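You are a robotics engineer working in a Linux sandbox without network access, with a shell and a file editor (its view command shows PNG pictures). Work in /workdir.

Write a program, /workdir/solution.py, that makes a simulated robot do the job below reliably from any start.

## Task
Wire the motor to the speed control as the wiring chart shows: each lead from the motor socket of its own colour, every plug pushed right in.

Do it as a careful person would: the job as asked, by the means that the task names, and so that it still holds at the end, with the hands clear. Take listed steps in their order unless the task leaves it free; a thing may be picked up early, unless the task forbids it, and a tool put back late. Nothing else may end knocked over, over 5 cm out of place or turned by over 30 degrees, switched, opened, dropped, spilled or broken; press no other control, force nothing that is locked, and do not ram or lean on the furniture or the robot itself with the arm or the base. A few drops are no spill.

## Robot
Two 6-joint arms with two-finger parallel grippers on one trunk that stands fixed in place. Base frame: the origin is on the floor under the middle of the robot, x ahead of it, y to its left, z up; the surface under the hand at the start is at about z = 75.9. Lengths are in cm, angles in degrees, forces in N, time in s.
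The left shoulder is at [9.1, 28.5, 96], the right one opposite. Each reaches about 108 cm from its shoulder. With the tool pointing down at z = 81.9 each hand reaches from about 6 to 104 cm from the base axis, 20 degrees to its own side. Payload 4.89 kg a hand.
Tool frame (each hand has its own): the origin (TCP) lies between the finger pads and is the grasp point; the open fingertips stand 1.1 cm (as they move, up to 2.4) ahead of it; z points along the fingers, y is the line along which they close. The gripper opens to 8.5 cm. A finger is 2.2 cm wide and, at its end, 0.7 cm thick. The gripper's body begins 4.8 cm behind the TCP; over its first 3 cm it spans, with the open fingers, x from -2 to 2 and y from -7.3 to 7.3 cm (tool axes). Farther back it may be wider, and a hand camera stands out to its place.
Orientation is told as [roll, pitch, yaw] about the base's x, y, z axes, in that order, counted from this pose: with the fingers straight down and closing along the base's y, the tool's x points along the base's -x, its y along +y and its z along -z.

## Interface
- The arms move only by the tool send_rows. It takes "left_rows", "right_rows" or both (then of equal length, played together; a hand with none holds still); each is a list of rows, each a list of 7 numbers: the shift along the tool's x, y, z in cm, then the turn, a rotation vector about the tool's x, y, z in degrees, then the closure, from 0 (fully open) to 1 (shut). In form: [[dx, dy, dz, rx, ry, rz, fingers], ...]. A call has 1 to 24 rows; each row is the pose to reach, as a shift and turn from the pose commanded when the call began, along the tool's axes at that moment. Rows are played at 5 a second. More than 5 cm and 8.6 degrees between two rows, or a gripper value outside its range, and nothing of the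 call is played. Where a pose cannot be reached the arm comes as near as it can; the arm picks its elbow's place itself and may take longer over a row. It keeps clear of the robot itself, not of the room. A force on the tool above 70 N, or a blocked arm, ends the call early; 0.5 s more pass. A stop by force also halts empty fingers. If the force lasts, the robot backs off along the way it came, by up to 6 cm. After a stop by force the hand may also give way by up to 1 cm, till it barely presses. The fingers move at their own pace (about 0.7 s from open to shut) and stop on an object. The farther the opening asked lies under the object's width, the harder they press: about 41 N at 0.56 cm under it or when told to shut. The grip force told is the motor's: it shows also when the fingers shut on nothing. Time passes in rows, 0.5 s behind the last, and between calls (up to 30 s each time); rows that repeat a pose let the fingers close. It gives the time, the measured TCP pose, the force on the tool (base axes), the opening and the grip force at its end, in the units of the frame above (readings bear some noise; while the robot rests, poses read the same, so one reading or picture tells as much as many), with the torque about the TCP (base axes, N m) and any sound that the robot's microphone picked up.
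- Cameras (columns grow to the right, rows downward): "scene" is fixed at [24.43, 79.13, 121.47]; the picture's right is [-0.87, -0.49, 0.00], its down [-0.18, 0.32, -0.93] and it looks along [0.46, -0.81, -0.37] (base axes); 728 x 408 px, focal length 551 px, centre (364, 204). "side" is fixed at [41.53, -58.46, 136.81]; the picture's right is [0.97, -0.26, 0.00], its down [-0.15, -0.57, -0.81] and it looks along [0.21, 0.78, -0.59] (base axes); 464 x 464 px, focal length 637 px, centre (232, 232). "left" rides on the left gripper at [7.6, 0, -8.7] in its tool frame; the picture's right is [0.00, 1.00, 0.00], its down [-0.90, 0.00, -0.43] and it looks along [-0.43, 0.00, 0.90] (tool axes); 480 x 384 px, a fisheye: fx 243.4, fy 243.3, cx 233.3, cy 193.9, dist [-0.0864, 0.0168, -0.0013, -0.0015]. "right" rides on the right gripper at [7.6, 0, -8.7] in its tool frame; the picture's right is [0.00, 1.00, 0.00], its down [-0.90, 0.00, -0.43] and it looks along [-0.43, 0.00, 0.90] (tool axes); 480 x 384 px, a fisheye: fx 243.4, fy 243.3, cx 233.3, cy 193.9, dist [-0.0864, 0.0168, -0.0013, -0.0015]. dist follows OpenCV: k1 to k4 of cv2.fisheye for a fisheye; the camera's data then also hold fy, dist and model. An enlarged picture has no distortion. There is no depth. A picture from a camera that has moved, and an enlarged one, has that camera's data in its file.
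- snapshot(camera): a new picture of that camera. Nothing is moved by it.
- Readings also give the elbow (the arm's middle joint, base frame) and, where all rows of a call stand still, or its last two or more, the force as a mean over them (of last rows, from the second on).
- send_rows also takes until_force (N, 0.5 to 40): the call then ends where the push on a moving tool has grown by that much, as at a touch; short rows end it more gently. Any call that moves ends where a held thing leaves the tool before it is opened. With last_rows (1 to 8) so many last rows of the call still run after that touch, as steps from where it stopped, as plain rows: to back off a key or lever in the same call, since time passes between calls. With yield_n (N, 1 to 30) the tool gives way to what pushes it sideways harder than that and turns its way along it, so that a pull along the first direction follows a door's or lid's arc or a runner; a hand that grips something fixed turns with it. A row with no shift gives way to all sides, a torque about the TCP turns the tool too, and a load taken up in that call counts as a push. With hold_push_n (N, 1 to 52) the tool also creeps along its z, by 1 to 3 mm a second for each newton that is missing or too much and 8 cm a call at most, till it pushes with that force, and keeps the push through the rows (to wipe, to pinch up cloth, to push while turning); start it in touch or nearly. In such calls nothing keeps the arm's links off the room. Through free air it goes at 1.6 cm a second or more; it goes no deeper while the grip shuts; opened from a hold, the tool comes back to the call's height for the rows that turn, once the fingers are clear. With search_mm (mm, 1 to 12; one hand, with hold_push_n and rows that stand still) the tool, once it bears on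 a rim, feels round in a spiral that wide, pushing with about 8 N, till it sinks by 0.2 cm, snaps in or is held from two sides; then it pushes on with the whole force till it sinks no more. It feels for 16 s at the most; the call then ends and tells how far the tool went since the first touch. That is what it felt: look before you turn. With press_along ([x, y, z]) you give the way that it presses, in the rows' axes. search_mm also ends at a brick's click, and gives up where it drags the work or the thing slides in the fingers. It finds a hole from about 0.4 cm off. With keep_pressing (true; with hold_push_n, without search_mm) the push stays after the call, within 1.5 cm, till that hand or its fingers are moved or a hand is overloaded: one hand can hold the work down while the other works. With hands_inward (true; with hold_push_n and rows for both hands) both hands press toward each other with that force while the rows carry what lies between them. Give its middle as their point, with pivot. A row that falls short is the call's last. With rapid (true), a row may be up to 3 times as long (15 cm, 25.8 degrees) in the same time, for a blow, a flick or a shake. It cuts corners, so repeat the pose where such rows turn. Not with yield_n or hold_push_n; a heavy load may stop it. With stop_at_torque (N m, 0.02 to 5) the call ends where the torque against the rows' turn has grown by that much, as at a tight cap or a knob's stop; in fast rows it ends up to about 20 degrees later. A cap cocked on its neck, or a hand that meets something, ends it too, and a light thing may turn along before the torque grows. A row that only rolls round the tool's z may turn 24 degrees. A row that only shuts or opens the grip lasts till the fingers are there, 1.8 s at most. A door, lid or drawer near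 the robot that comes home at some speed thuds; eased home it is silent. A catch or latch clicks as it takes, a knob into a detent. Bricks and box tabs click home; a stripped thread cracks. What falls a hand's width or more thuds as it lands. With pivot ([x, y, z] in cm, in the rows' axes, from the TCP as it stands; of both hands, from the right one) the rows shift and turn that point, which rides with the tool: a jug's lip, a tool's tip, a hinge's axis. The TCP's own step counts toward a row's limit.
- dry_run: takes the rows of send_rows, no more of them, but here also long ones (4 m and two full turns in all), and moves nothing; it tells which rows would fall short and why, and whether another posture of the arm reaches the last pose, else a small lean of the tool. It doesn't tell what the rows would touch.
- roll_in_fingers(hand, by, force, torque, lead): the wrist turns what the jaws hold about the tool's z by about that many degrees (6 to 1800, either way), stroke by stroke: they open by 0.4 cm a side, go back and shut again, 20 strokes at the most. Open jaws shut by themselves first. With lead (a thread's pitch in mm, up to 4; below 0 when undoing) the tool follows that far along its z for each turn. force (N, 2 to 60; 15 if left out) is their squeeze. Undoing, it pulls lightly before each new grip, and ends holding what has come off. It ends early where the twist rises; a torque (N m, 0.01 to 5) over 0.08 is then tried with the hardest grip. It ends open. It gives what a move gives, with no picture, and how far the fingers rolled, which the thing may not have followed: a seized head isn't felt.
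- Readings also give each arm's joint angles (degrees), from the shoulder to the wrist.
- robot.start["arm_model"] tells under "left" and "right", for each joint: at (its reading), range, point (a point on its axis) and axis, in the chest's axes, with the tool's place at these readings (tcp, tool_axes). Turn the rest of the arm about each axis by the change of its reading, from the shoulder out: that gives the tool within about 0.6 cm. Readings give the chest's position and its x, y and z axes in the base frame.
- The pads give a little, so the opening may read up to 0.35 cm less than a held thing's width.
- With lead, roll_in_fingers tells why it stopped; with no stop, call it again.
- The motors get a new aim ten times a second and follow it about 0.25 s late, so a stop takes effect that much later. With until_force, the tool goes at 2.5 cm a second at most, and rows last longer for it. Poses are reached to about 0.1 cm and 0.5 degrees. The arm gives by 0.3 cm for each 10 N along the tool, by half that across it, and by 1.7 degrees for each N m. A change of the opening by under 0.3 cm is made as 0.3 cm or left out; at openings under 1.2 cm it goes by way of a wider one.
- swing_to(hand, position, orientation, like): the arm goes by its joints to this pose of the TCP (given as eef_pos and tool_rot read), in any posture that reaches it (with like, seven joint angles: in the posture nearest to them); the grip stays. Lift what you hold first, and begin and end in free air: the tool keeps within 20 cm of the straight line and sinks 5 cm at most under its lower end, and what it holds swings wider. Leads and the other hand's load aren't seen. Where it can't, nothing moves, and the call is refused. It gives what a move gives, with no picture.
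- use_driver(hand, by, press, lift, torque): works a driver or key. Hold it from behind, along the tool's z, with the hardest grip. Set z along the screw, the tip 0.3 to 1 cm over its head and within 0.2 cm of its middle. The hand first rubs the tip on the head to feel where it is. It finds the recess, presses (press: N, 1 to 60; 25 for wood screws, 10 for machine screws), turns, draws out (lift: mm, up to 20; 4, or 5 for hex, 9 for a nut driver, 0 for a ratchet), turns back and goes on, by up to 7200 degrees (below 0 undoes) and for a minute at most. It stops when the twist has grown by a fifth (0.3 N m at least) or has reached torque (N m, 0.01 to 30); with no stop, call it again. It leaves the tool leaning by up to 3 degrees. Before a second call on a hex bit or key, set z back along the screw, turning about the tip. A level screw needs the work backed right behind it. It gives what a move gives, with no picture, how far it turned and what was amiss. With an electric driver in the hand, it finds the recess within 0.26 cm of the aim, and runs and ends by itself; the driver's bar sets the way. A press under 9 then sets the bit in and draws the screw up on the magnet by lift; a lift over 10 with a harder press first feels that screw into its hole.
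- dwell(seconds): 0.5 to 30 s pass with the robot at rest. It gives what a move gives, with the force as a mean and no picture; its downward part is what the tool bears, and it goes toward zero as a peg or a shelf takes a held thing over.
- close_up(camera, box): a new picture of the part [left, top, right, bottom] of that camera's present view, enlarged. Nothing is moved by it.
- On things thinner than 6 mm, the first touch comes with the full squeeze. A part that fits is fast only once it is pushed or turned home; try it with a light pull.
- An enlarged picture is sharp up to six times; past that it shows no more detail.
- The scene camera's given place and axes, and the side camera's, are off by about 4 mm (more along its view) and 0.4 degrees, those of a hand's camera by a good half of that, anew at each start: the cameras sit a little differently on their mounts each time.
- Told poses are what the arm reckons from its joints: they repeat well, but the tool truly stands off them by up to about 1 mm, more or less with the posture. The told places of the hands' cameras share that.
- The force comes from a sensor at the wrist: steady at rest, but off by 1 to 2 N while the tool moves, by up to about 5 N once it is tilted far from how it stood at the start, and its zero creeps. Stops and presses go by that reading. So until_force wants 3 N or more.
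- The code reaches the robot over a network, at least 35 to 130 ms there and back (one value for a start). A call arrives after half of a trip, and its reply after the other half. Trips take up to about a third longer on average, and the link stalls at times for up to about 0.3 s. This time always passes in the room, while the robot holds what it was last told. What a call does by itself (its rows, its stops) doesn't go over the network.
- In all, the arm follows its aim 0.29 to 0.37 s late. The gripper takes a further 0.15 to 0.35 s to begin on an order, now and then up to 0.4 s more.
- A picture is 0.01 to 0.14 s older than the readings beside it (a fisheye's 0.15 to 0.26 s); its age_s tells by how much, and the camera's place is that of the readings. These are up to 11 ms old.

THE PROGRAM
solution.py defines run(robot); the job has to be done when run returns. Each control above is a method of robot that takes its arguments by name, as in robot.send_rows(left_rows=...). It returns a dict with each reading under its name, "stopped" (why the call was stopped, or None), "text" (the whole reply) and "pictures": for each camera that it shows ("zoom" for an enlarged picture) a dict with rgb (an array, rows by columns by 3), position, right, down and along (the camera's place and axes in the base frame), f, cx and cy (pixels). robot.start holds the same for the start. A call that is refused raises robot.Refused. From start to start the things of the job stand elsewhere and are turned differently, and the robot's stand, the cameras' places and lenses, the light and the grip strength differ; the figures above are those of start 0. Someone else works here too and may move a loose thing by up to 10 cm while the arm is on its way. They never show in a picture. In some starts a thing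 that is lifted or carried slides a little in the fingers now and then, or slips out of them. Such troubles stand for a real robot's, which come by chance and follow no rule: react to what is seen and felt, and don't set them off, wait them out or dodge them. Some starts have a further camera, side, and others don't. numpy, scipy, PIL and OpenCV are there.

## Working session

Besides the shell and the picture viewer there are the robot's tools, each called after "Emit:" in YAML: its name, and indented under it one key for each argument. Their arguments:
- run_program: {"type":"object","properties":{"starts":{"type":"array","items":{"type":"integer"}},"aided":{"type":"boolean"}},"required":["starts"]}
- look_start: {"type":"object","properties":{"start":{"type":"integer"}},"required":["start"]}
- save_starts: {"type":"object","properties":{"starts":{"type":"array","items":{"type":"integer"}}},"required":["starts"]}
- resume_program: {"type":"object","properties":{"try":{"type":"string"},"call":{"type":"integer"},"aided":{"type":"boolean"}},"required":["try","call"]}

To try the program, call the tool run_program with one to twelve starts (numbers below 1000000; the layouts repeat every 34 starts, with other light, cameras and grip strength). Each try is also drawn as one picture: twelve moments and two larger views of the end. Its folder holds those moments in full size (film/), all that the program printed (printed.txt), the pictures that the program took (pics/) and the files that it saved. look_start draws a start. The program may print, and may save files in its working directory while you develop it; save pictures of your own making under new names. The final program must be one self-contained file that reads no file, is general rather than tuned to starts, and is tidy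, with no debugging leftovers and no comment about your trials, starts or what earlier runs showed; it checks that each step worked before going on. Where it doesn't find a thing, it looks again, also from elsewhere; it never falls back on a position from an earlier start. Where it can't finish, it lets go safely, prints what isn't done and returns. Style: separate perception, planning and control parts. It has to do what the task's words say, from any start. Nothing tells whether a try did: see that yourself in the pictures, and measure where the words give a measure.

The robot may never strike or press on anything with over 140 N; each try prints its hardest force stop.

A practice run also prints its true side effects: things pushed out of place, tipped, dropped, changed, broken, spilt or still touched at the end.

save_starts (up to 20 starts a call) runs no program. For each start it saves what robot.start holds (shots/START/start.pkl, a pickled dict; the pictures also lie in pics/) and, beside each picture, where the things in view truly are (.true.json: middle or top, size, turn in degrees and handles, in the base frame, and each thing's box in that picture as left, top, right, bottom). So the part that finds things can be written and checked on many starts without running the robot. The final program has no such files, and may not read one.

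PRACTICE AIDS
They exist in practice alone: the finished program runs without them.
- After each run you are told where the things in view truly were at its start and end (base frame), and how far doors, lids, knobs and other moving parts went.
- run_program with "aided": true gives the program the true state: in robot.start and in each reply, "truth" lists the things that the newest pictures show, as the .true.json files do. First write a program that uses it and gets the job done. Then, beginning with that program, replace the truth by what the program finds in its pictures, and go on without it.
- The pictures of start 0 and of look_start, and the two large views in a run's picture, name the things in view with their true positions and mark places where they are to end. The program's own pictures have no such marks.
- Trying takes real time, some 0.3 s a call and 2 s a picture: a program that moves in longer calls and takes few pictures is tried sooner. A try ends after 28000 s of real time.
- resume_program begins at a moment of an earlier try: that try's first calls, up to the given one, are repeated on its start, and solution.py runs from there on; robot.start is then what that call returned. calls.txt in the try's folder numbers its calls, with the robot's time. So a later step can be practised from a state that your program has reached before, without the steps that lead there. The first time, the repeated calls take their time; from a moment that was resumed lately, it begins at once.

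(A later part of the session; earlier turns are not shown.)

```bash
cd /workdir && cat src/80_job.py
```

```text
class Job:
    """Finds the boxes, reads the chart and plugs the leads in one end at a time."""

    def __init__(self, robot):
        self.robot = robot
        self.arms = [Arm(robot, side) for side in ("left", "right")]
        self.active, self.workers = None, []
        self.boxes, self.sockets = {}, []
        self.view, self.loose, self.mirages, self.misses = None, [], [], 0

    def use(self, arm):
        """Clears the bench for one arm."""
        for other in self.arms:
            if other is not arm:
                other.park()
        self.active = arm
        return arm

    @property
    def bench(self):
        return self.boxes["control"]

    @property
    def solids(self):
        return fixtures(self.boxes) + [plug_solid(s.seat) for s in self.sockets if s.filled]

    # ---------------------------------------------------------------- boxes and chart

    def chart_guesses(self):
        """Where the speed control may be: by the first pictures, then by looking round."""
        def ranked(pictures):
            found = [f for data in pictures.values() for f in find_charts(Picture(data))]
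            return [frame for _, frame in sorted(found, key=lambda f: -f[0])[:3]]

        yield from ranked(self.robot.start["pictures"])
        self.use(None)
        for camera in set(self.robot.start["pictures"]) - {arm.side for arm in self.arms}:
            yield from ranked(self.robot.snapshot(camera=camera)["pictures"])
        for arm, yaw in itertools.product(self.arms, (0, -45, 45)):
            self.use(None)
            arm.go(Frame(arm.pose.origin, turn("z", yaw) @ turn("y", -30)), settle=2)
            yield from ranked(self.robot.snapshot(camera=arm.side)["pictures"])

    def find_boxes(self):
        for guess in self.chart_guesses():
            arm = max(self.arms, key=lambda a: a.reach.margin(camera_at(guess.point(-19, -8, 36), guess.yaw)))
            pose = overview_pose(arm.reach, guess, -8, lean=20)
            if pose is None:
                continue
            self.use(arm).open_to(FULL_OPENING)
            arm.travel(pose, settle=2)
            picture = arm.look(Block(guess, (0, BOX_DEPTH), (-35, 14), (0, BOX_HEIGHT)).corners)
            for _, control in find_charts(picture)[:1]:
                motor = find_motor_box(picture, control)
                if motor is not None and self.read_boxes({"control": control, "motor": motor}):
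                    return True
        return False

    def read_boxes(self, guesses):
        """Measures both boxes and reads which colour goes into each of their sockets."""
        def ease(arm, name):
            return min(arm.reach.margin(pose) for pose in survey_poses(guesses[name]))

        self.boxes, self.sockets, self.workers = dict(guesses), [], []
        for arm in self.arms:
            arm.sightings, arm.reach.obstacles = [], [booth(guesses["control"])]
        for name, read in (("control", read_chart), ("motor", socket_colours)):
            picture = self.survey(max(self.arms, key=lambda arm: ease(arm, name)), name)
            if picture is None:
                return False
            colours, sureness = read(picture, self.boxes[name])
            log(name, self.boxes[name].origin, self.boxes[name].yaw, colours, sureness)
            if sureness < 0.3:
                return False
            self.sockets += [Socket(name, colour, Frame(point, self.boxes[name].axes))
                             for colour, point in zip(colours, socket_points(self.boxes[name]))]
        for arm in self.arms:
            name = max(guesses, key=lambda name: ease(arm, name))
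            if arm not in self.workers and ease(arm, name) > 0:
                self.survey(arm, name)
        return True

    def survey(self, arm, name):
        """Measures a box and how the arm's camera sits; gives a picture of the box, or None."""
        box, sightings = self.boxes[name], []
        self.use(arm).open_to(FULL_OPENING)
        for pose in survey_poses(box):
            if arm.reach.allows(pose) and arm.travel(pose, settle=2):
                picture = arm.look(Block(box, (0, 6), (-10.5, 10.5), (2, BOX_HEIGHT)).corners)
                pixels, clarity = find_sockets(picture, box, 1.5)
                sightings.append(Sighting(name, picture, picture.told, pixels, clarity > 0.9))
                log('survey', arm.side, name, clarity)
        if len(sightings) < 2 or not np.any([s.clear for s in sightings], axis=0).all():
            return None
        boxes, error, misfit = fit_survey(arm.sightings + sightings, self.boxes)
        log('fit', arm.side, error, misfit * 1000)
        if misfit > 0.003:
            return None
        if not any(s.box == name for s in self.sockets):
            self.boxes[name] = boxes[name]
        arm.sightings += sightings
        arm.mount_error = error
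        if arm not in self.workers:
            self.workers.append(arm)
        picture = sightings[0].picture
        picture.frame = remounted(picture.told, error)
        return picture

    # ---------------------------------------------------------------- loose plugs

    def find_plugs(self):
        """Looks for the loose plugs, from more sides while some are missing.

        Each time that none was found, a fainter likeness will do. A plug that cords hide now is
        sought where it was last seen.
        """
        wanted = [s.colour for s in self.sockets if not s.filled]
        middle = self.bench.inner(self.boxes["motor"].origin)[1] / 2
        self.loose, self.view = [], None
        for y, strips in ((middle, (-27, 0, 27)), (middle - 20, (-18, 4)), (middle + 20, (-4, 22))):
            arm = self.active if self.view is None else max(
                self.workers, key=lambda a: a.reach.margin(camera_at(self.bench.point(-19, y, 36), self.bench.yaw)))
            pose = overview_pose(arm.reach, self.bench, y)
            if pose is None:
                continue
            self.use(arm).open_to(FULL_OPENING)
            arm.travel(pose, settle=2)
            pictures = [arm.look(Block(self.bench, (-20, 1), (y + s - 15, y + s + 15), (0,)).corners) for s in strips]
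            span = (y + strips[0] - 20, y + strips[-1] + 20)
            view = BenchView(pictures, self.bench, (-24, 4), span, 0.15, self.solids)
            self.view = self.view or view
            found = [plug for plug in view.plugs(set(wanted), LIKENESS[self.misses])
                     if self.bench.inner(plug.frame.origin)[0] > -BENCH_FRONT - 0.3]
            self.loose = distinct(self.loose + found, self.mirages)
            log('plugs', self, self.loose)
            clear = [plug.colour for plug in self.loose if plug.score > CLEAR_SIGHT]
            if all(clear.count(colour) >= wanted.count(colour) for colour in wanted):
                break
        hidden = [Plug(s.colour, s.last_seen, CLEAR_SIGHT) for s in self.sockets if s.last_seen and not s.filled]
        self.loose = distinct(self.loose + hidden, self.mirages)
        log('hidden', self, [plug for plug in self.loose if plug.score == CLEAR_SIGHT])

    def look_down(self, arm, frame, sideways=0.0):
        """A picture of a place on the bench from above it or from a little to its side, or None."""
        pose = close_view_pose(arm.reach, frame.moved(0, sideways), 24, self.solids)
        if pose is None:
            return None
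        arm.open_to(2.4)
        arm.travel(pose, settle=2)
        return arm.look(Block(frame, (-6.5, 6.5), (-6.5, 6.5), (0,)).corners)

    def look_closely(self, arm, plug, tries):
        """The plug as seen from above, or None if it is not there, and that view.

        Later tries look past the cords over it from either side, and take a less clear sight of it.
        """
        side = (-1, 1)[tries % 2]
        picture = self.look_down(arm, plug.frame, 3 * side * (tries > 1))
        if picture is None:
            return None, None
        view = BenchView([picture], plug.frame, (-7, 7), (-7, 7), 0.08, self.solids)
        found = view.plugs(COLOURS, 0.8 * LIKENESS[self.misses])
        log('close', self, found)
        self.loose = [other for other in found if other.score > 0.6 and not plug.is_same(other)]
        guesses = [*filter(plug.is_same, found), Plug(plug.colour, plug.frame, 0.3 * (plug.score >= CLEAR_SIGHT))]
        guess, frame, clarity = max(((guess, *fit_outline(picture, guess.frame)) for guess in guesses),
                                    key=lambda fit: fit[0].score + fit[2])
        log('outline', [Plug(plug.colour, frame, guess.score)], clarity)
        if guess.score + clarity < max(1.65 - 0.15 * (tries + self.misses), 1.2):
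            self.mirages.append(plug)
            return None, view
        if tries or clarity < 1.6:
            aside = self.look_down(arm, frame, -7 * side)
            frame = frame if aside is None else tilted(frame, picture, aside)
        return Plug(plug.colour, frame, guess.score), view

    def pick_up(self, arm, plug, grasp):
        """Closes the fingers on a lying plug; gives its frame in the hand, or None."""
        above, landing, place = grasp.way_in
        arm.open_to(grasp.opening)
        if not arm.travel(above):
            return None
        arm.move(landing, step=0.5, until_force=5)
        if grasp.entry and np.linalg.norm(arm.pose.origin - landing.origin) < 0.55:
            arm.move(place.shifted(arm.pose.origin - landing.origin), step=0.4, until_force=5)
        log('down', arm.pose.relative(place).origin, arm.reading['stopped'] is not None)
        if np.linalg.norm(arm.pose.origin - place.origin) > 0.6:
            return None
        arm.grip(0)
        log('grip', arm.opening, arm.reading[arm.side + '_grasp_force'])
        return Frame(arm.pose.inner(plug.frame.origin) * [1, 0, 1], grasp.grip.axes) if arm.holds_plug else None

    def carry(self, arm, *goals):
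        """Takes the held plug through these hand poses, gently; tells whether it came along."""
        arrived = arm.move(*goals, step=0.5, until_force=7, settle=2)
        log('carry', arrived, arm.opening, arm.reading['stopped'])
        return arrived and arm.holds_plug

    def carry_over(self, arm, goal):
        """Carries the plug to a hand pose, at a height where it passes over everything on the bench."""
        rise = max(CARRY_Z - arm.pose.origin[2], 0)
        lifted = arm.pose.moved(-0.2 * rise, 0, rise)
        return self.carry(arm, lifted, goal.shifted(UP * max(CARRY_Z - goal.origin[2], 0)), goal)

    def lay_down(self, arm, plug, grip, socket):
        """Lays the held plug on a clear spot, from which it can be taken to its socket."""
        takers = self.takers(socket)
        solids = self.solids + [plug_solid(other.frame) for other in self.loose]

        def is_usable(spot):
            leave, take = holding_pose(spot, grip), holding_pose(spot, grip_of())
            return (arm.reach.allows(leave, 0.5) and any(a.reach.allows(take, 1.5) for a in takers)
                    and min(clearance(leave, arm.opening + 1, solids), clearance(take, 2.4, solids)) > 0.4)

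        spot = next(filter(is_usable, free_spots(plug, self.bench, self.view, self.sockets)), None)
        log('spot', spot and self.bench.relative(spot))
        socket.last_seen = spot
        if spot is not None:
            lifted = arm.pose.shifted(self.bench.axes @ [-2.0, 0, 1.7])
            goal = holding_pose(spot.shifted(1.7 * UP), grip)
            midway = Frame((lifted.origin + goal.origin) / 2, goal.axes)
            if np.linalg.norm(goal.origin - lifted.origin) < 12 and clearance(midway, arm.opening, self.solids) > 0.5:
                self.carry(arm, lifted, goal)
            else:
                self.carry_over(arm, goal)
        self.let_go(arm)

    def let_go(self, arm):
        """Lowers whatever the fingers hold to the bench, opens them and lifts the hand."""
        if arm.closure == 1 and arm.opening > 0.1:
            lowest = BENCH_Z + FINGER_REACH + OVER_CORDS
            if not arm.move(arm.pose.shifted(UP * (lowest - arm.pose.origin[2])), step=0.3, until_force=3):
                arm.move(arm.pose.shifted(0.15 * UP))
        arm.release()

    # ---------------------------------------------------------------- plugging in

    def takers(self, socket):
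        """The arms that can put a plug into a socket."""
        return [arm for arm in self.workers if lean_to_reach(arm.reach, socket) is not None]

    def choose_arm(self, plug, socket):
        def fitness(arm):
            takes = max(arm.reach.margin(holding_pose(plug.frame, grip_of(about))) for about in (0, 180))
            gives = arm.reach.margin(holding_pose(socket.seat, grip_of()))
            return takes > 0, arm in self.takers(socket), min(takes, gives, 3.0), arm is self.active
        return max(self.workers, key=fitness)

    def connect(self, plug, socket):
        """One try at getting a plug into its socket; it may only get the plug to a better place."""
        arm = self.use(self.choose_arm(plug, socket))
        plug, view = self.look_closely(arm, plug, socket.tries)
        if plug is None:
            return
        solids = self.solids + [plug_solid(other.frame) for other in self.loose]
        grasp = plan_grasp(plug, socket, arm.reach, solids, snags(self.loose, self.sockets), view)
        log('grasp', arm.side, grasp and (grasp.opening, grasp.cost, grasp.entry, grasp.hand.relative(plug.frame)))
        if grasp is None:
            self.make_room(plug)
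            return
        grip = self.pick_up(arm, plug, grasp)
        if arm.closure == 1:
            socket.last_seen, socket.plug_on_edge = None, 1.5 < arm.opening < 2.0
        if grip is None:
            arm.release(grasp.opening)
            return
        for trust in (1.0, 0.15):
            if not (can_insert(arm.reach, socket, grip, self.solids)
                    and self.carry_over(arm, holding_pose(socket.seat.moved(-10.4, 0, 3.6), grip))):
                break
            seen = self.check_grip(arm, grip, socket, trust)
            if seen is None:
                break
            grip = seen
            if can_insert(arm.reach, socket, grip, self.solids) and self.insert(arm, socket, grip):
                return
        if arm.holds_plug:
            self.lay_down(arm, plug, grip, socket)
        else:
            self.let_go(arm)

    def check_grip(self, arm, grip, socket, trust):
        """How the plug sits in the hand now, or None if no plug of the socket's colour shows there.

        What looks odd is checked against other backgrounds.
        """
        fits = []
        for margin in (0.0, 0.9, 0.9):
            if margin and not self.carry(arm, arm.pose.shifted(-1.1 * UP)):
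                return None
            expected = arm.pose.holding(grip)
            picture = arm.look(Block(expected, (-2.8 - margin, 3.8 + margin), (-1.2, 1.2), (-0.7, 0.7)).corners)
            change, clarity = fit_held(picture, expected, trust)
            log('held', change, clarity, held_colour(picture, expected.moved(*change[:3])) != socket.colour)
            colour = held_colour(picture, expected.moved(*change[:3]))
            if colour == socket.colour and clarity > 0.55 - 0.05 * socket.tries:
                fits.append((clarity, change))
                if not margin and (np.abs(change) < [0.3, 0.25, 0.1, 1.5]).all():
                    break
        if not fits:
            return None
        clearest, change = max(fits, key=lambda fit: fit[0])
        if sum(clarity > clearest - 0.25 for clarity, _ in fits) == 3:
            change = np.median([change for _, change in fits], axis=0)
        return grip.holding(Frame(change[:3], turn("y", change[3])))

    def insert(self, arm, socket, grip):
        """Feels the held plug into the hole and pushes it home; if that fails the hand backs off."""
        def pose(depth, y=0.0, z=0.0):
            return holding_pose(socket.seat.moved(depth - PIN_LENGTH, y, z), grip)

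        if not self.carry(arm, pose(-2.4, 0, 3.6), pose(-2.4), pose(-1.3)):
            return False
        hole, clarity = find_hole(self.look_at_hole(arm, socket), socket.frame)
        y = socket.frame.inner(hole)[1] if clarity > 0.8 else 0.0
        log('hole', y, clarity)
        for dy, dz in PROBES:
            arm.move(pose(-0.5, y + dy, dz), pose(0.65, y + dy, dz), step=0.15, until_force=9)
            log('probe', dy, dz, socket.frame.inner(arm.pose.holding(grip).point(2.9)), arm.reading['stopped'] is not None)
            if socket.depth_of(arm.pose.holding(grip)) > 0.3 and self.push_home(arm, socket, grip):
                return True
            if socket.depth_of(arm.pose.holding(grip)) > PAST_RIM or not arm.holds_plug:
                break
            arm.move(pose(-0.6, y + dy, dz), step=0.5)
        arm.move(pose(-3.0), step=0.5)
        return False

    def push_home(self, arm, socket, grip):
        """Pushes a plug whose pin is in the hole till it snaps in, rocking it if it binds, and lets go."""
        arm.hears("snap")
        arm.move(arm.pose.shifted(2.0 * socket.frame.axes[:, 0]), step=0.2, until_force=20)
        home = arm.hears("snap")
        log('push', socket.depth_of(arm.pose.holding(grip)), home)
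        if not home and socket.depth_of(arm.pose.holding(grip)) > PAST_RIM:
            pin = arm.pose.holding(grip).moved(BODY_HALF_LENGTH + 1.0)
            arm.move(*(pin.holding(Frame(np.array([push, 0, 0]), turn("y", pitch))).holding(pin.relative(arm.pose))
                       for push, pitch in ROCKING))
            home = arm.hears("snap")
            log('rock', socket.depth_of(arm.pose.holding(grip)), home)
        if home:
            socket.filled, self.misses = True, 0
            arm.release()
        return home

    def look_at_hole(self, arm, socket):
        return arm.look(Block(socket.frame, (0,), (-2, 2), (-2, 2)).corners)

    # ---------------------------------------------------------------- checking

    def look_from(self, pose):
        """The arm that gets its camera to a pose most easily, now there."""
        arm = self.use(max(self.workers, key=lambda a: (min(a.reach.margin(pose), 1.0), a is self.active)))
        arm.open_to(FULL_OPENING)
        arm.travel(pose, settle=2)
        return arm

    def check_seats(self):
        """Looks at every filled socket and sees to those that are not; tells whether all were fine."""
        fine = True
        for name, box in self.boxes.items():
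            unchecked = [s for s in self.sockets if s.filled and s.box == name]
            for y in (0, 6, -6):
                if not unchecked:
                    break
                arm = self.look_from(camera_at(box.point(-5, y, 25), box.yaw, 12))
                picture = arm.look(Block(box, (-6, 1), (-9, 9), (SOCKET_HEIGHT,)).corners)
                gaps = [seat_gap(picture, socket.seat) for socket in unchecked]
                log('seats', name, gaps)
                for socket, (gap, clarity) in zip(unchecked, gaps):
                    if clarity > 0.85 and gap > 0.28:
                        self.push_again(socket, gap)
                        fine = False
                unchecked = [socket for socket, (_, clarity) in zip(unchecked, gaps) if clarity <= 0.85]
            for socket in unchecked:
                arm = self.look_from(survey_poses(socket.frame.moved(0, 0, -SOCKET_HEIGHT))[0])
                if find_hole(self.look_at_hole(arm, socket), socket.frame)[1] > 0.95:
                    socket.filled = fine = False
        return fine

    def take_seated(self, socket, gap=0.0):
        """Closes the fingers on a plug that is in a socket; gives the arm, and the plug's frame in the hand or None."""
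        arm = self.use(max(self.workers, key=lambda a: a.reach.margin(holding_pose(socket.seat, grip_of()))))
        grip = grip_of(lean=lean_to_reach(arm.reach, socket) or 0, offset=-0.4)
        hand = holding_pose(socket.seat.moved(-gap), grip)
        arm.open_to(2.2)
        if arm.travel(hand.moved(0, 0, 6)) and arm.move(hand, step=0.5, until_force=5):
            arm.grip(0)
            if arm.holds_plug:
                return arm, grip
        arm.release()
        return arm, None

    def push_again(self, socket, gap):
        """Pushes a plug home that stands out of its socket."""
        arm, grip = self.take_seated(socket, gap)
        if grip is not None and not self.push_home(arm, socket, grip):
            arm.release()

    def make_room(self, plug):
        """Unplugs the plug that stands over a lying one and keeps the hand from it."""
        def apart(socket):
            return np.linalg.norm((socket.seat.point(-1) - plug.frame.origin)[:2])

        socket = min((s for s in self.sockets if s.filled and apart(s) < 6), key=apart, default=None)
        log('room', socket and socket.colour)
        if socket is None:
            return
        arm, grip = self.take_seated(socket)
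        if grip is not None:
            arm.move(arm.pose.shifted(-3.0 * socket.frame.axes[:, 0]), step=0.3, until_force=20)
            if arm.holds_plug and socket.depth_of(arm.pose.holding(grip)) < -0.5:
                socket.filled = False
                self.lay_down(arm, Plug(socket.colour, socket.seat, 1.0), grip, socket)
            else:
                arm.release()

    def haul_in(self, socket):
        """Draws in the plug for a socket if it hangs over the bench's edge; tells whether its cord was seen there."""
        cord = self.view.cord_across(socket.colour, 1.8 + 0.8 * min(self.misses, 2) - BENCH_FRONT)
        log('haul', socket.colour, cord and self.bench.relative(cord))
        if cord is None:
            return False
        pinch, *way = haul_poses(cord, socket, partner_of(socket, self.sockets))
        arm = self.use(max(self.workers, key=lambda a: min(map(a.reach.margin, (pinch, *way)))))
        arm.open_to(2.8)
        if arm.travel(pinch.moved(0, 0, 7)) and arm.move(pinch, step=0.3, until_force=4):
            arm.grip(0)
            log('pinch', arm.opening, arm.pose.relative(pinch))
            for pose in way:
                if arm.opening > 0.1:
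                    arm.move(pose, step=0.5, until_force=4)
                    log('hauled', arm.opening, self.bench.relative(arm.pose), arm.reading['stopped'])
        self.let_go(arm)
        return True

    # ---------------------------------------------------------------- the whole job

    def wire(self):
        for _ in range(MAX_TRIES):
            empty = [socket for socket in self.sockets if not socket.filled]
            if not empty or [arm for arm in self.arms if arm.hears("pop")]:
                if self.check_seats() and not empty:
                    return
                continue
            self.find_plugs()
            pairs = pair_up(self.loose, self.sockets)
            for plug, socket in pairs:
                if plug.score >= CLEAR_SIGHT:
                    socket.last_seen = plug.frame
            if pairs:
                plug, socket = next_pair(pairs, self.sockets)
                log('NEXT', self, [plug], socket.box, socket.tries)
                self.connect(plug, socket)
                socket.tries += 1
            elif not any(map(self.haul_in, empty)):
                self.mirages, self.misses = [], self.misses + 1
                if self.misses == len(LIKENESS):
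                    break
        self.check_seats()

    def finish(self):
        """Lets go of whatever is still held, takes the hands away and tells what is not done."""
        for arm in self.arms:
            if arm.closure == 1:
                self.let_go(arm)
        self.use(None)
        if len(self.sockets) < 2 * len(COLOURS):
            print("Not done: the wiring chart and the motor's sockets could not be read.")
        for socket in self.sockets:
            if not socket.filled:
                print(f"Not done: the {socket.colour} lead is not plugged into the {socket.box} box.")


def run(robot):
    job = Job(robot)
    try:
        if job.find_boxes():
            job.wire()
    except robot.Refused as refusal:
        print("The robot refused a call:", refusal)
    job.finish()
```

```bash
cd /workdir && cat src/10_head.py src/20_picture.py src/40_plugs.py
```

```text
"""Wire the motor to the speed control with five patch leads, as the wiring chart shows.

Lengths are in cm, angles in degrees, forces in N. The file has three parts:
perception (pictures in, places out), planning (places in, poses out) and control
(everything that talks to the robot).
"""
import itertools
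from dataclasses import dataclass

import cv2
import numpy as np
from scipy import ndimage
from scipy.optimize import least_squares, linear_sum_assignment
from scipy.spatial.transform import Rotation

COLOURS = ("red", "blue", "yellow", "black", "white")

# The bench's height, and how far its front edge is from the faces of the boxes.
BENCH_Z, BENCH_FRONT = 75.9, 19.5

# The two boxes.
BOX_HALF_WIDTH, BOX_DEPTH, BOX_HEIGHT = 9.4, 8.0, 7.03
SOCKET_PITCH, SOCKET_HEIGHT, DISC_RADIUS, HOLE_RADIUS = 3.6, 4.0, 1.18, 0.2
PATCH_SETBACK, NAME_SETBACK, NAME_HEIGHT = 4.58, 1.38, 5.92

# A plug, measured from the middle of its body; the pin points forward.
BODY_HALF_LENGTH, BODY_HALF_WIDTH, PIN_LENGTH, SLEEVE_LENGTH = 1.5, 0.65, 1.4, 1.0
CORD_RADIUS, CORD_LENGTH = 0.2, 36.0

UP = np.array([0.0, 0.0, 1.0])


# ======================================================================================
# Geometry
# ======================================================================================

def turn(axis, degrees):
    return Rotation.from_euler(axis, degrees, degrees=True).as_matrix()


def wrap(degrees):
    return (degrees + 180.0) % 360.0 - 180.0


def heading(vector):
    return float(np.degrees(np.arctan2(vector[1], vector[0])))


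@dataclass
class Frame:
    """An origin with three axes (the columns of a rotation)."""
    origin: np.ndarray
    axes: np.ndarray

    @staticmethod
    def level(origin, yaw):
        return Frame(np.array(origin, float), turn("z", yaw))

    @property
    def yaw(self):
        return heading(self.axes[:, 0])

    def point(self, x, y=0.0, z=0.0):
        return self.outer(np.stack(np.broadcast_arrays(x, y, z), -1))

    def outer(self, local):
        return self.origin + np.asarray(local) @ self.axes.T

    def inner(self, points):
        return (np.asarray(points) - self.origin) @ self.axes

    def shifted(self, shift):
        return Frame(self.origin + shift, self.axes)

    def moved(self, x, y=0.0, z=0.0):
        return Frame(self.point(x, y, z), self.axes)

    def holding(self, local):
        """The frame that is given as `local` in this one."""
        return Frame(self.outer(local.origin), self.axes @ local.axes)

    def relative(self, other):
        """`other` as seen from this frame."""
        return Frame(self.inner(other.origin), self.axes.T @ other.axes)

    def inverse(self):
        return Frame(-self.origin @ self.axes, self.axes.T)


@dataclass
class Block:
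    """A solid that spans three ranges along a frame's axes."""
    frame: Frame
    xs: tuple
    ys: tuple
    zs: tuple

    @property
    def corners(self):
        return self.frame.outer(list(itertools.product(self.xs, self.ys, self.zs)))

    def distance(self, points):
        """From the solid to the nearest of the points; below 0 if one is inside."""
        local, limits = self.frame.inner(points), np.array([self.xs, self.ys, self.zs])
        beyond = np.maximum(limits[:, 0] - local, local - limits[:, 1])
        return float((np.linalg.norm(np.maximum(beyond, 0), axis=-1) + np.minimum(beyond.max(-1), 0)).min())


# ======================================================================================
# Perception
# ======================================================================================

class Picture:
    """An image together with the camera that took it."""

    def __init__(self, data):
        self.rgb = np.asarray(data["rgb"], np.float32)
        self.frame = Frame(np.array(data["position"], float),
                           np.column_stack([data["right"], data["down"], data["along"]]))
        self.focal = np.array([data["f"], data.get("fy", data["f"])])
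        self.centre = np.array([data["cx"], data["cy"]]) - 0.5
        self.dist = data["dist"] if data.get("model") == "fisheye" else None

    def pixels(self, local):
        """Where points that are given in the camera's own frame appear."""
        across, depth = local[..., :2], local[..., 2:]
        if self.dist is None:
            return self.centre + self.focal * across / np.maximum(depth, 1e-3)
        radius = np.maximum(np.linalg.norm(across, axis=-1, keepdims=True), 1e-9)
        angle = np.minimum(np.arctan2(radius, depth), 1.4)
        bent = angle * (1 + sum(k * angle ** (2 * i + 2) for i, k in enumerate(self.dist)))
        return self.centre + self.focal * across / radius * bent

    def project(self, points):
        return self.pixels(self.frame.inner(points))

    def sample(self, points, image=None):
        """The image at a 2D array of points, and which of them lie inside it."""
        at = self.project(points).astype(np.float32)
        height, width = self.rgb.shape[:2]
        inside = (at >= 0).all(-1) & (at <= [width - 1, height - 1]).all(-1)
        at = np.clip(at, -2, max(height, width) + 1)
        return cv2.remap(self.rgb if image is None else image, at[..., 0], at[..., 1],
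                         cv2.INTER_LINEAR, borderMode=cv2.BORDER_REPLICATE), inside


def ramp(value, low, high):
    return np.clip((value - low) / (high - low), 0.0, 1.0)


def hues(rgb):
    """How red, blue and yellow each pixel is, from 0 to 1."""
    r, g, b = rgb[..., 0], rgb[..., 1], rgb[..., 2]
    top = rgb.max(-1) + 0.04 * rgb.max()
    return {"red": ramp((r - np.maximum(g, b) - np.maximum(g - b, 0)) / top, 0.15, 0.4),
            "blue": ramp((b - np.maximum(r, 0.5 * (r + g))) / top, 0.12, 0.35),
            "yellow": ramp((np.minimum(r, g) - b - 0.5 * np.abs(r - g)) / top, 0.13, 0.33)}


def name_colours(samples):
    """Names five colour samples, each differently; also gives the worst fit, from 0 to 1."""
    samples = np.asarray(samples, float)
    brightest = samples[samples.min(1).argmax()]
    balanced = samples / np.maximum(brightest, 1.0)
    fit = hues(balanced)
    fit["black"] = 1 - ramp(balanced.max(1), 0.3, 0.6)
    fit["white"] = ramp(balanced.min(1), 0.6, 0.95)
    table = np.column_stack([fit[colour] for colour in COLOURS])
    rows, columns = linear_sum_assignment(-table)
    return [COLOURS[c] for c in columns], float(table[rows, columns].min())


def find_charts(picture):
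    """Likely frames of the speed control, found by the colour patches on its top, with their scores.

    A box's frame stands on the bench under its middle socket; x points into the box.
    """
    step, top_z = 0.3, BENCH_Z + BOX_HEIGHT
    x, y = np.meshgrid(np.arange(-20, 125, step), np.arange(-115, 115, step), indexing="ij")
    ground = np.dstack([x, y, np.full_like(x, top_z)])
    flat, inside = picture.sample(ground)
    blobs = []
    for strength in hues(flat).values():
        mask = ndimage.binary_opening((strength > 0.6) & inside, np.ones((4, 4)))
        _, _, stats, middles = cv2.connectedComponentsWithStats(mask.astype(np.uint8))
        areas = stats[:, cv2.CC_STAT_AREA] * step ** 2
        blobs.append([ground[0, 0, :2] + step * m[::-1] for m in middles[(areas > 2.5) & (areas < 10)]])
    found = []
    for trio in map(np.array, itertools.product(*blobs)):
        if np.ptp(trio, axis=0).max() > 5 * SOCKET_PITCH:
            continue
        for places in itertools.permutations(range(-2, 3), 3):
            design = np.column_stack([np.ones(3), places])
            middle, stride = np.linalg.lstsq(design, trio, rcond=None)[0]
            miss = np.abs(design @ [middle, stride] - trio).max() + abs(np.linalg.norm(stride) - SOCKET_PITCH)
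            box = Frame.level([*middle, BENCH_Z], heading(stride) - 90).moved(-PATCH_SETBACK)
            if miss < 0.6 and box.axes[:, 0] @ box.origin > 0:
                likeness = name_colours(chart_patches(picture, box))[1] * chart_paper(picture, box)
                found.append((likeness - 0.5 * miss, box))
    return sorted((f for f in found if f[0] > 0.3), key=lambda f: -f[0])


def chart_patches(picture, control):
    """The colours of the chart's five patches, from right to left."""
    x, y = np.meshgrid(PATCH_SETBACK + np.linspace(-0.6, 0.6, 7), np.linspace(-0.7, 0.7, 7))
    return [np.median(picture.sample(control.point(x, y + k * SOCKET_PITCH, BOX_HEIGHT))[0], axis=(0, 1))
            for k in range(-2, 3)]


def chart_paper(picture, control):
    """How evenly white the chart is before and behind each of its patches, from 0 to 1."""
    levels = []
    for k, rows in itertools.product(range(-2, 3), (np.linspace(0.8, 3.0, 9), np.linspace(6.1, 7.3, 5))):
        x, y = np.meshgrid(rows, k * SOCKET_PITCH + np.linspace(-1.5, 1.5, 13))
        paper, inside = picture.sample(control.point(x, y, BOX_HEIGHT))
        levels.append(np.percentile(paper.min(-1) * inside, 70))
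    return float(ramp(min(levels) / max(*levels, 1.0), 0.4, 0.8))


# Rectangles round a plug as (weight, range along it, range to either side of it).
BODY_SHAPE = ((0.7, (-1.45, 1.45), (0.25, 0.62)), (0.1, (-1.45, 1.45), (-1, 0.25)), (0.3, (-3.2, -1.6), (-1, 0.2)),
              (-0.5, (-1.5, 1.5), (0.8, 1.3)), (-0.3, (1.7, 2.8), (0.2, 0.7)), (-0.2, (3.1, 4.2), (-1, 0.3)),
              (-0.2, (-2.8, -1.7), (0.5, 0.9)))
PIN_SHAPE = ((1.0, (1.9, 2.8), (-1, 0.2)), (-0.5, (1.9, 2.8), (0.4, 0.8)), (-0.5, (3.3, 4.2), (-1, 0.25)))
CORD_SHAPE = ((1.0, (-1.3, 1.3), (-1, 0.2)), (-1.0, (-1.3, 1.3), (0.6, 1.0)))


@dataclass
class Plug:
    """A plug's frame lies in the middle of its body, with x along the pin."""
    colour: str
    frame: Frame
    score: float

    def is_same(self, other):
        return self.colour == other.colour and np.linalg.norm(self.frame.origin - other.frame.origin) < 2.5


def distinct(plugs, mirages):
    """Each of the plugs once, the clearest first, without those that proved not to be there."""
    plugs = sorted(plugs, key=lambda plug: -plug.score)
    return [plug for i, plug in enumerate(plugs) if not any(map(plug.is_same, plugs[:i] + mirages))]


def match(image, shape, step, yaw=0.0):
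    """For each place: the weighted sum of the image's means over a shape's rectangles."""
    half = int(np.abs([(*along, across[1]) for _, along, across in shape]).max() / step) + 3
    x, y = np.mgrid[-half:half + 1, -half:half + 1] * step
    cos, sin = np.cos(np.radians(yaw)), np.sin(np.radians(yaw))
    along, across = cos * x + sin * y, np.abs(cos * y - sin * x)
    kernel = np.zeros(x.shape, np.float32)
    for weight, (back, front), (near, far) in shape:
        part = (ramp(np.minimum(along - back, front - along), -step, step)
                * ramp(np.minimum(across - near, far - across), -step, step))
        kernel += weight * part / part.sum()
    return cv2.filter2D(image, -1, kernel)


def local_mean(image, weight, radius):
    size = (2 * radius + 1,) * 2
    weight = weight.astype(np.float32)
    return cv2.blur(image * weight, size) / (cv2.blur(weight, size) + 1e-4)


def opened(image, width, step):
    """The image without the bright parts that are narrower than `width`."""
    size = 2 * round(width / step / 2) + 1
    return cv2.morphologyEx(image.astype(np.float32), cv2.MORPH_OPEN,
                            cv2.getStructuringElement(cv2.MORPH_ELLIPSE, (size, size)))


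def lead_maps(flat, seen, step):
    """For each lead colour, how much each cell of a flattened view of the bench looks like it."""
    bench = np.percentile(flat[seen], 70, axis=0) if seen.any() else np.full(3, 200.0)
    relative = cv2.GaussianBlur((flat / np.maximum(bench, 1.0)).astype(np.float32), (0, 0), 0.05 / step)
    maps = hues(np.minimum(relative, 1.3))
    coloured = np.minimum(sum(maps.values()), 1)
    dark = 1 - ramp(relative.max(-1), 0.44, 0.58)
    maps["black"] = (dark - opened(dark, 3.0, step)) * (1 - ramp(np.ptp(relative, axis=-1), 0.08, 0.13))
    # White is brighter and bluer than the bench is in full light, and stands out of its own shadow.
    pale = seen & (relative.min(-1) > 0.7) & (ndimage.maximum_filter(coloured, 2 * round(0.15 / step) + 1) < 0.2)
    shade = np.log(relative + 0.01) @ np.float32([-1, 0, 2])
    bare = pale
    for _ in range(3):
        lift = shade - local_mean(shade, bare, round(3.0 / step))
        bare = pale & (lift > -0.025) & (lift < 0.09)
    lift += 0.1 * ramp(flat[..., 2], 235, 250)
    maps["white"] = pale * ramp(lift, 0.02, 0.09) * ramp(shade - opened(shade, 1.9, step), 0.03, 0.09)
    return {colour: (value * seen).astype(np.float32) for colour, value in maps.items()}


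def pin_map(flat, step):
    """How much each cell looks like bare metal: a grey line that is darker than what lies beside it."""
    grey = cv2.GaussianBlur(np.log(flat.mean(-1) + 10), (0, 0), 0.07 / step)
    return ramp(-opened(-grey, 0.7, step) - grey, 0.05, 0.2) * (1 - np.minimum(sum(hues(flat).values()), 1))


class BenchView:
    """Pictures flattened onto a level frame's x and y, at the height of the plugs' middles."""

    def __init__(self, pictures, frame, xs, ys, step, solids=(), height=BODY_HALF_WIDTH):
        self.frame, self.step = Frame.level([*frame.origin[:2], BENCH_Z + height], frame.yaw), step
        self.corner = np.array([xs[0], ys[0]])
        points = self.frame.point(*np.meshgrid(np.arange(*xs, step), np.arange(*ys, step), indexing="ij"))
        self.flat, self.maps = np.zeros(points.shape, np.float32), {}
        offset = np.full(points.shape[:2], np.inf)
        for picture in pictures:
            flat, seen = picture.sample(points)
            hidden = np.zeros(picture.rgb.shape[:2], np.uint8)
            for solid in solids:
                outline = np.clip(picture.project(solid.corners), -1e4, 1e4)
                cv2.fillConvexPoly(hidden, cv2.convexHull(np.round(outline).astype(np.int32)), 1)
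            seen &= picture.sample(points, hidden)[0] == 0
            off_centre = np.abs(picture.project(points) / picture.rgb.shape[1::-1] - 0.5).max(-1)
            better = seen & (off_centre < offset)
            offset[better], self.flat[better] = off_centre[better], flat[better]
            for name, value in {**lead_maps(flat, seen, step), "pin": pin_map(flat, step)}.items():
                self.maps[name] = np.where(better, value, self.maps.get(name, 0)).astype(np.float32)
        self.seen = np.isfinite(offset)

    def plugs(self, colours, least):
        """The plugs of these colours that show, the clearest first."""
        yaws, found = np.arange(0, 360, 10), []
        pins = np.clip([match(self.maps["pin"], PIN_SHAPE, self.step, yaw) for yaw in yaws], 0, 0.5)
        for colour in colours:
            bulk = 0.5 * (self.maps[colour] + opened(self.maps[colour], 0.7, self.step))
            scores = np.array([match(bulk, BODY_SHAPE, self.step, yaw) for yaw in yaws]) * (0.75 + 0.7 * pins)
            best = scores.max(0) * self.seen
            while best.max() > least:
                i, j = np.unravel_index(best.argmax(), best.shape)
                k = scores[:, i, j].argmax()
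                yaw = yaws[k] + 10 * (peak(np.roll(scores[:, i, j], 1 - k)[:3])[0][0] - 1)
                origin = self.frame.point(*(self.corner + self.step * np.array([i, j])))
                found.append(Plug(colour, Frame.level(origin, self.frame.yaw + yaw), float(best[i, j])))
                tail = np.round([j, i] - 2.0 * turn("z", yaw)[1::-1, 0] / self.step).astype(int)
                cv2.line(best, (int(j), int(i)), tail.tolist(), 0, round(4.4 / self.step))
        return sorted(found, key=lambda plug: -plug.score)

    def cord_across(self, colour, x):
        """A frame on the cord of this colour where it runs across the line at `x`, or None."""
        yaws, row = np.arange(-60, 61, 10), round((x - self.corner[0]) / self.step)
        scores = np.array([match(self.maps[colour], CORD_SHAPE, self.step, yaw)[row] for yaw in yaws])
        (k, j), clarity = peak(scores)
        origin = self.frame.point(x, self.corner[1] + j * self.step, CORD_RADIUS - BODY_HALF_WIDTH)
        return Frame.level(origin, self.frame.yaw + yaws[0] + 10 * k) if clarity > 0.25 else None

    def strength(self, colours, points):
        """How much of these colours shows at a 2D array of points; 0 outside the view."""
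        at = ((self.frame.inner(points)[..., :2] - self.corner) / self.step).astype(np.float32)
        image = np.minimum(sum(self.maps[colour] for colour in colours), 1)
        return cv2.remap(image, at[..., 1], at[..., 0], cv2.INTER_LINEAR)


def find_hole(picture, socket):
    """Where a socket's hole appears on the face, as a point, and how clearly."""
    step = 0.025
    y, z = np.meshgrid(np.arange(-80, 81) * step, np.arange(-80, 81) * step)
    edges = edge_field(picture.sample(socket.point(0, y, z))[0], step)
    response = ring_response(edges, DISC_RADIUS, 0.07, step, 2) + ring_response(edges, HOLE_RADIUS, 0.03, step, 1)
    (i, j), clarity = peak(response[56:105, 56:105])
    return socket.point(0, (j - 24) * step, (i - 24) * step), clarity


def edge_maps(flat, step):
    """How clearly edges run across and along a flattened picture's first axis, from 0 to 1."""
    smooth = cv2.GaussianBlur(np.log(flat + 30), (0, 0), 1.0)
    return (g / (g + 1.5) for g in np.linalg.norm(np.gradient(smooth, step, axis=(0, 1)), axis=-1))


# A lying plug's outline from above, as shapes for crosswise and for lengthwise edges.
OUTLINE_ENDS = ((0.4, (1.47, 1.53), (0.15, 0.55)), (0.3, (-1.53, -1.47), (-1, 0.55)), (0.2, (2.8, 2.9), (-1, 0.1)),
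                (0.15, (-2.53, -2.47), (-1, 0.28)), (-0.5, (-1.2, 1.2), (-1, 0.45)))
OUTLINE_SIDES = ((1.0, (-1.4, 1.4), (0.61, 0.68)), (-0.4, (-1.2, 1.2), (-1, 0.35)), (0.6, (1.65, 2.75), (-1, 0.16)),
                 (-0.4, (1.7, 2.5), (0.32, 0.6)), (-0.3, (3.1, 3.9), (-1, 0.25)), (0.25, (-2.0, -1.6), (0.36, 0.44)),
                 (0.2, (-2.45, -2.0), (0.29, 0.37)), (-0.4, (-2.3, -1.65), (-1, 0.14)),
                 (0.15, (-3.6, -2.6), (0.16, 0.24)))


def fit_outline(picture, rough):
    """A lying plug's exact frame, whichever way round its rough one is, and how clearly its outline shows."""
    step, fits = 0.04, []
    x, y = np.meshgrid(np.arange(-130, 131) * step, np.arange(-35, 36) * step, indexing="ij")
    for first in (rough.yaw - 12, rough.yaw + 168):
        scores = []
        for yaw in first + 3 * np.arange(9):
            crosswise, lengthwise = edge_maps(picture.sample(Frame.level(rough.origin, yaw).point(x, y))[0], step)
            scores.append(match(crosswise, OUTLINE_ENDS, step) + match(lengthwise, OUTLINE_SIDES, step))
        (k, i, j), clarity = peak(np.array(scores)[:, 100:161, 23:48])
        fits.append((Frame.level(rough.origin, first + 3 * k).moved((i - 30) * step, (j - 12) * step), clarity))
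    return max(fits, key=lambda fit: fit[1])


def tilted(plug, top_view, side_view):
    """A lying plug's frame with the tilt that shows between two pictures, if its cord holds one end up."""
    aside, clarity = fit_outline(side_view, plug)
    planes = [np.cross(picture.frame.origin - frame.origin, frame.axes[:, 0])
              for picture, frame in ((top_view, plug), (side_view, aside))]
    axis = np.cross(*(normal / np.linalg.norm(normal) for normal in planes)) @ plug.axes
    pitch = np.degrees(np.arctan2(-axis[2] * np.sign(axis[0]), abs(axis[0])))
    log('tilt', pitch, clarity, axis[0])
    if clarity < 1.0 or abs(axis[0]) < 0.12 or not 10 < abs(pitch) < 40:
        return plug
    return Frame(plug.origin + UP * BODY_HALF_LENGTH * np.sin(np.radians(abs(pitch))), plug.axes @ turn("y", pitch))


def seat_gap(picture, seat):
    """How far a plug stands out from its seat, as seen from above, and how clearly a plug shows there."""
    step = 0.025
    x, y = np.meshgrid(np.arange(-200, 101) * step, np.arange(-50, 51) * step, indexing="ij")
    crosswise, lengthwise = edge_maps(picture.sample(seat.point(x, y, 0.45))[0], step)
    crosswise, lengthwise = ndimage.maximum_filter1d(crosswise, 3, 0), ndimage.maximum_filter1d(lengthwise, 9, 1)
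    ends = [(0.6, (-1.52, -1.48), (0.3, 0.55)), (0.4, (1.48, 1.52), (-1, 0.5)), (-0.5, (-1.2, 1.2), (-1, 0.3))]
    sides = [(0.8, (-1.35, 0.6), (0.62, 0.68)), (-0.5, (-2.8, -1.8), (0.62, 0.68))]
    (row, _), clarity = peak((match(crosswise, ends, step) + match(lengthwise, sides, step))[140:215, 44:57])
    return (60 - row) * step, clarity


# The edges of a held plug that its own camera sees: the pin's tip, the top of the body's front and the
# bottom of its rear. Each has the middle and the radius of its rounding, and shapes for crosswise and
# lengthwise edges.
HELD_EDGES = (
    ((2.80, 0.0, 0.12), [(1, (-0.01, 0.01), (-1, 0.06))],
     [(0.8, (-0.55, -0.2), (0.14, 0.17)), (-0.8, (0.1, 0.45), (0.14, 0.17))]),
    ((1.32, 0.47, 0.18), [(1, (-0.01, 0.01), (-1, 0.5))],
     [(0.4, (0.1, 0.45), (0.14, 0.17)), (-0.4, (-0.45, -0.1), (0.14, 0.17))]),
    ((-1.28, -0.44, -0.18), [(1, (-0.01, 0.01), (0.42, 0.5))],
     [(0.3, (0.15, 0.35), (0.58, 0.64)), (-0.3, (-0.35, -0.1), (0.58, 0.64))]))


def fit_held(picture, expected, trust):
    """How far a held plug is off its expected frame (x, y, z, pitch), and how clearly its edges show.

    The edges tell its height only roughly; `trust` (0 to 1) is how much the expected frame counts against them.
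    """
    step, first = 0.02, -4.8
    x, y = np.meshgrid(np.arange(first, 5.5, step), np.arange(-45, 46) * step, indexing="ij")
    crosswise, lengthwise = edge_maps(picture.sample(expected.point(x, y))[0], step)
    scores = [(match(crosswise, ends, step) + match(lengthwise, sides, step))[:, 33:58]
              for _, ends, sides in HELD_EDGES]
    camera = expected.inner(picture.frame.origin)

    def rows(along, height, pitch):
        """Where the edges show if the plug has slid forward, has risen and tips down by so much."""
        cos, sin = np.cos(np.radians(pitch)), np.sin(np.radians(pitch))
        for (forward, up, radius), _, _ in HELD_EDGES:
            ahead = (along + forward) * cos + up * sin - camera[0]
            below = camera[2] - height + (along + forward) * sin - up * cos
            slope = np.tan(np.arctan2(ahead, below) + radius / np.hypot(ahead, below))
            yield (camera[0] + slope * camera[2] - first) / step

    spread = np.array([0.3, 0.08, 4.0])
    trials = np.meshgrid(np.linspace(-1.6, 1.6, 81), np.linspace(-0.6, 0.6, 21), np.linspace(-25, 25, 41))
    trial_rows = [np.clip(np.round(r).astype(int), 5, len(x) - 6).ravel() for r in rows(*trials)]
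    oddness = np.sqrt(sum((t.ravel() / s) ** 2 for t, s in zip(trials, spread)))
    total = sum(ndimage.maximum_filter1d(s, 3, axis=0)[r] for s, r in zip(scores, trial_rows))
    trial, column = np.unravel_index((total - 0.03 * oddness[:, None]).argmax(), total.shape)
    left = max(column - 2, 0)
    peaks = [peak(s[r[trial] - 4:r[trial] + 5, left:column + 3]) for s, r in zip(scores, trial_rows)]
    seen = np.array([r[trial] - 4 + place[0] for r, (place, _) in zip(trial_rows, peaks)])
    along, height, pitch = least_squares(
        lambda v: np.concatenate([np.arcsinh((list(rows(*v)) - seen) / [0.7, 0.7, 1.2]), trust * v / spread]),
        np.zeros(3)).x
    sideways = (left + peaks[0][0][1] - 12) * step
    shift = turn("y", pitch)[:, 0] * along + [0, sideways, height]
    return np.append(shift, pitch), min(clarity for _, clarity in peaks)


def held_colour(picture, plug):
    """The colour of a held plug with this frame; the fingers may shade a part of it."""
    top = picture.sample(plug.point(*np.meshgrid(np.linspace(-2.4, 1.3, 30), np.linspace(-0.2, 0.2, 5)), 0.5))[0]
    colour, strength = max(hues(np.median(top, axis=(0, 1))).items(), key=lambda item: item[1])
    if strength > 0.5:
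        return colour
    return "white" if np.percentile(top.mean(-1), 70) > 0.41 * np.percentile(picture.rgb.mean(-1), 85) else "black"
```

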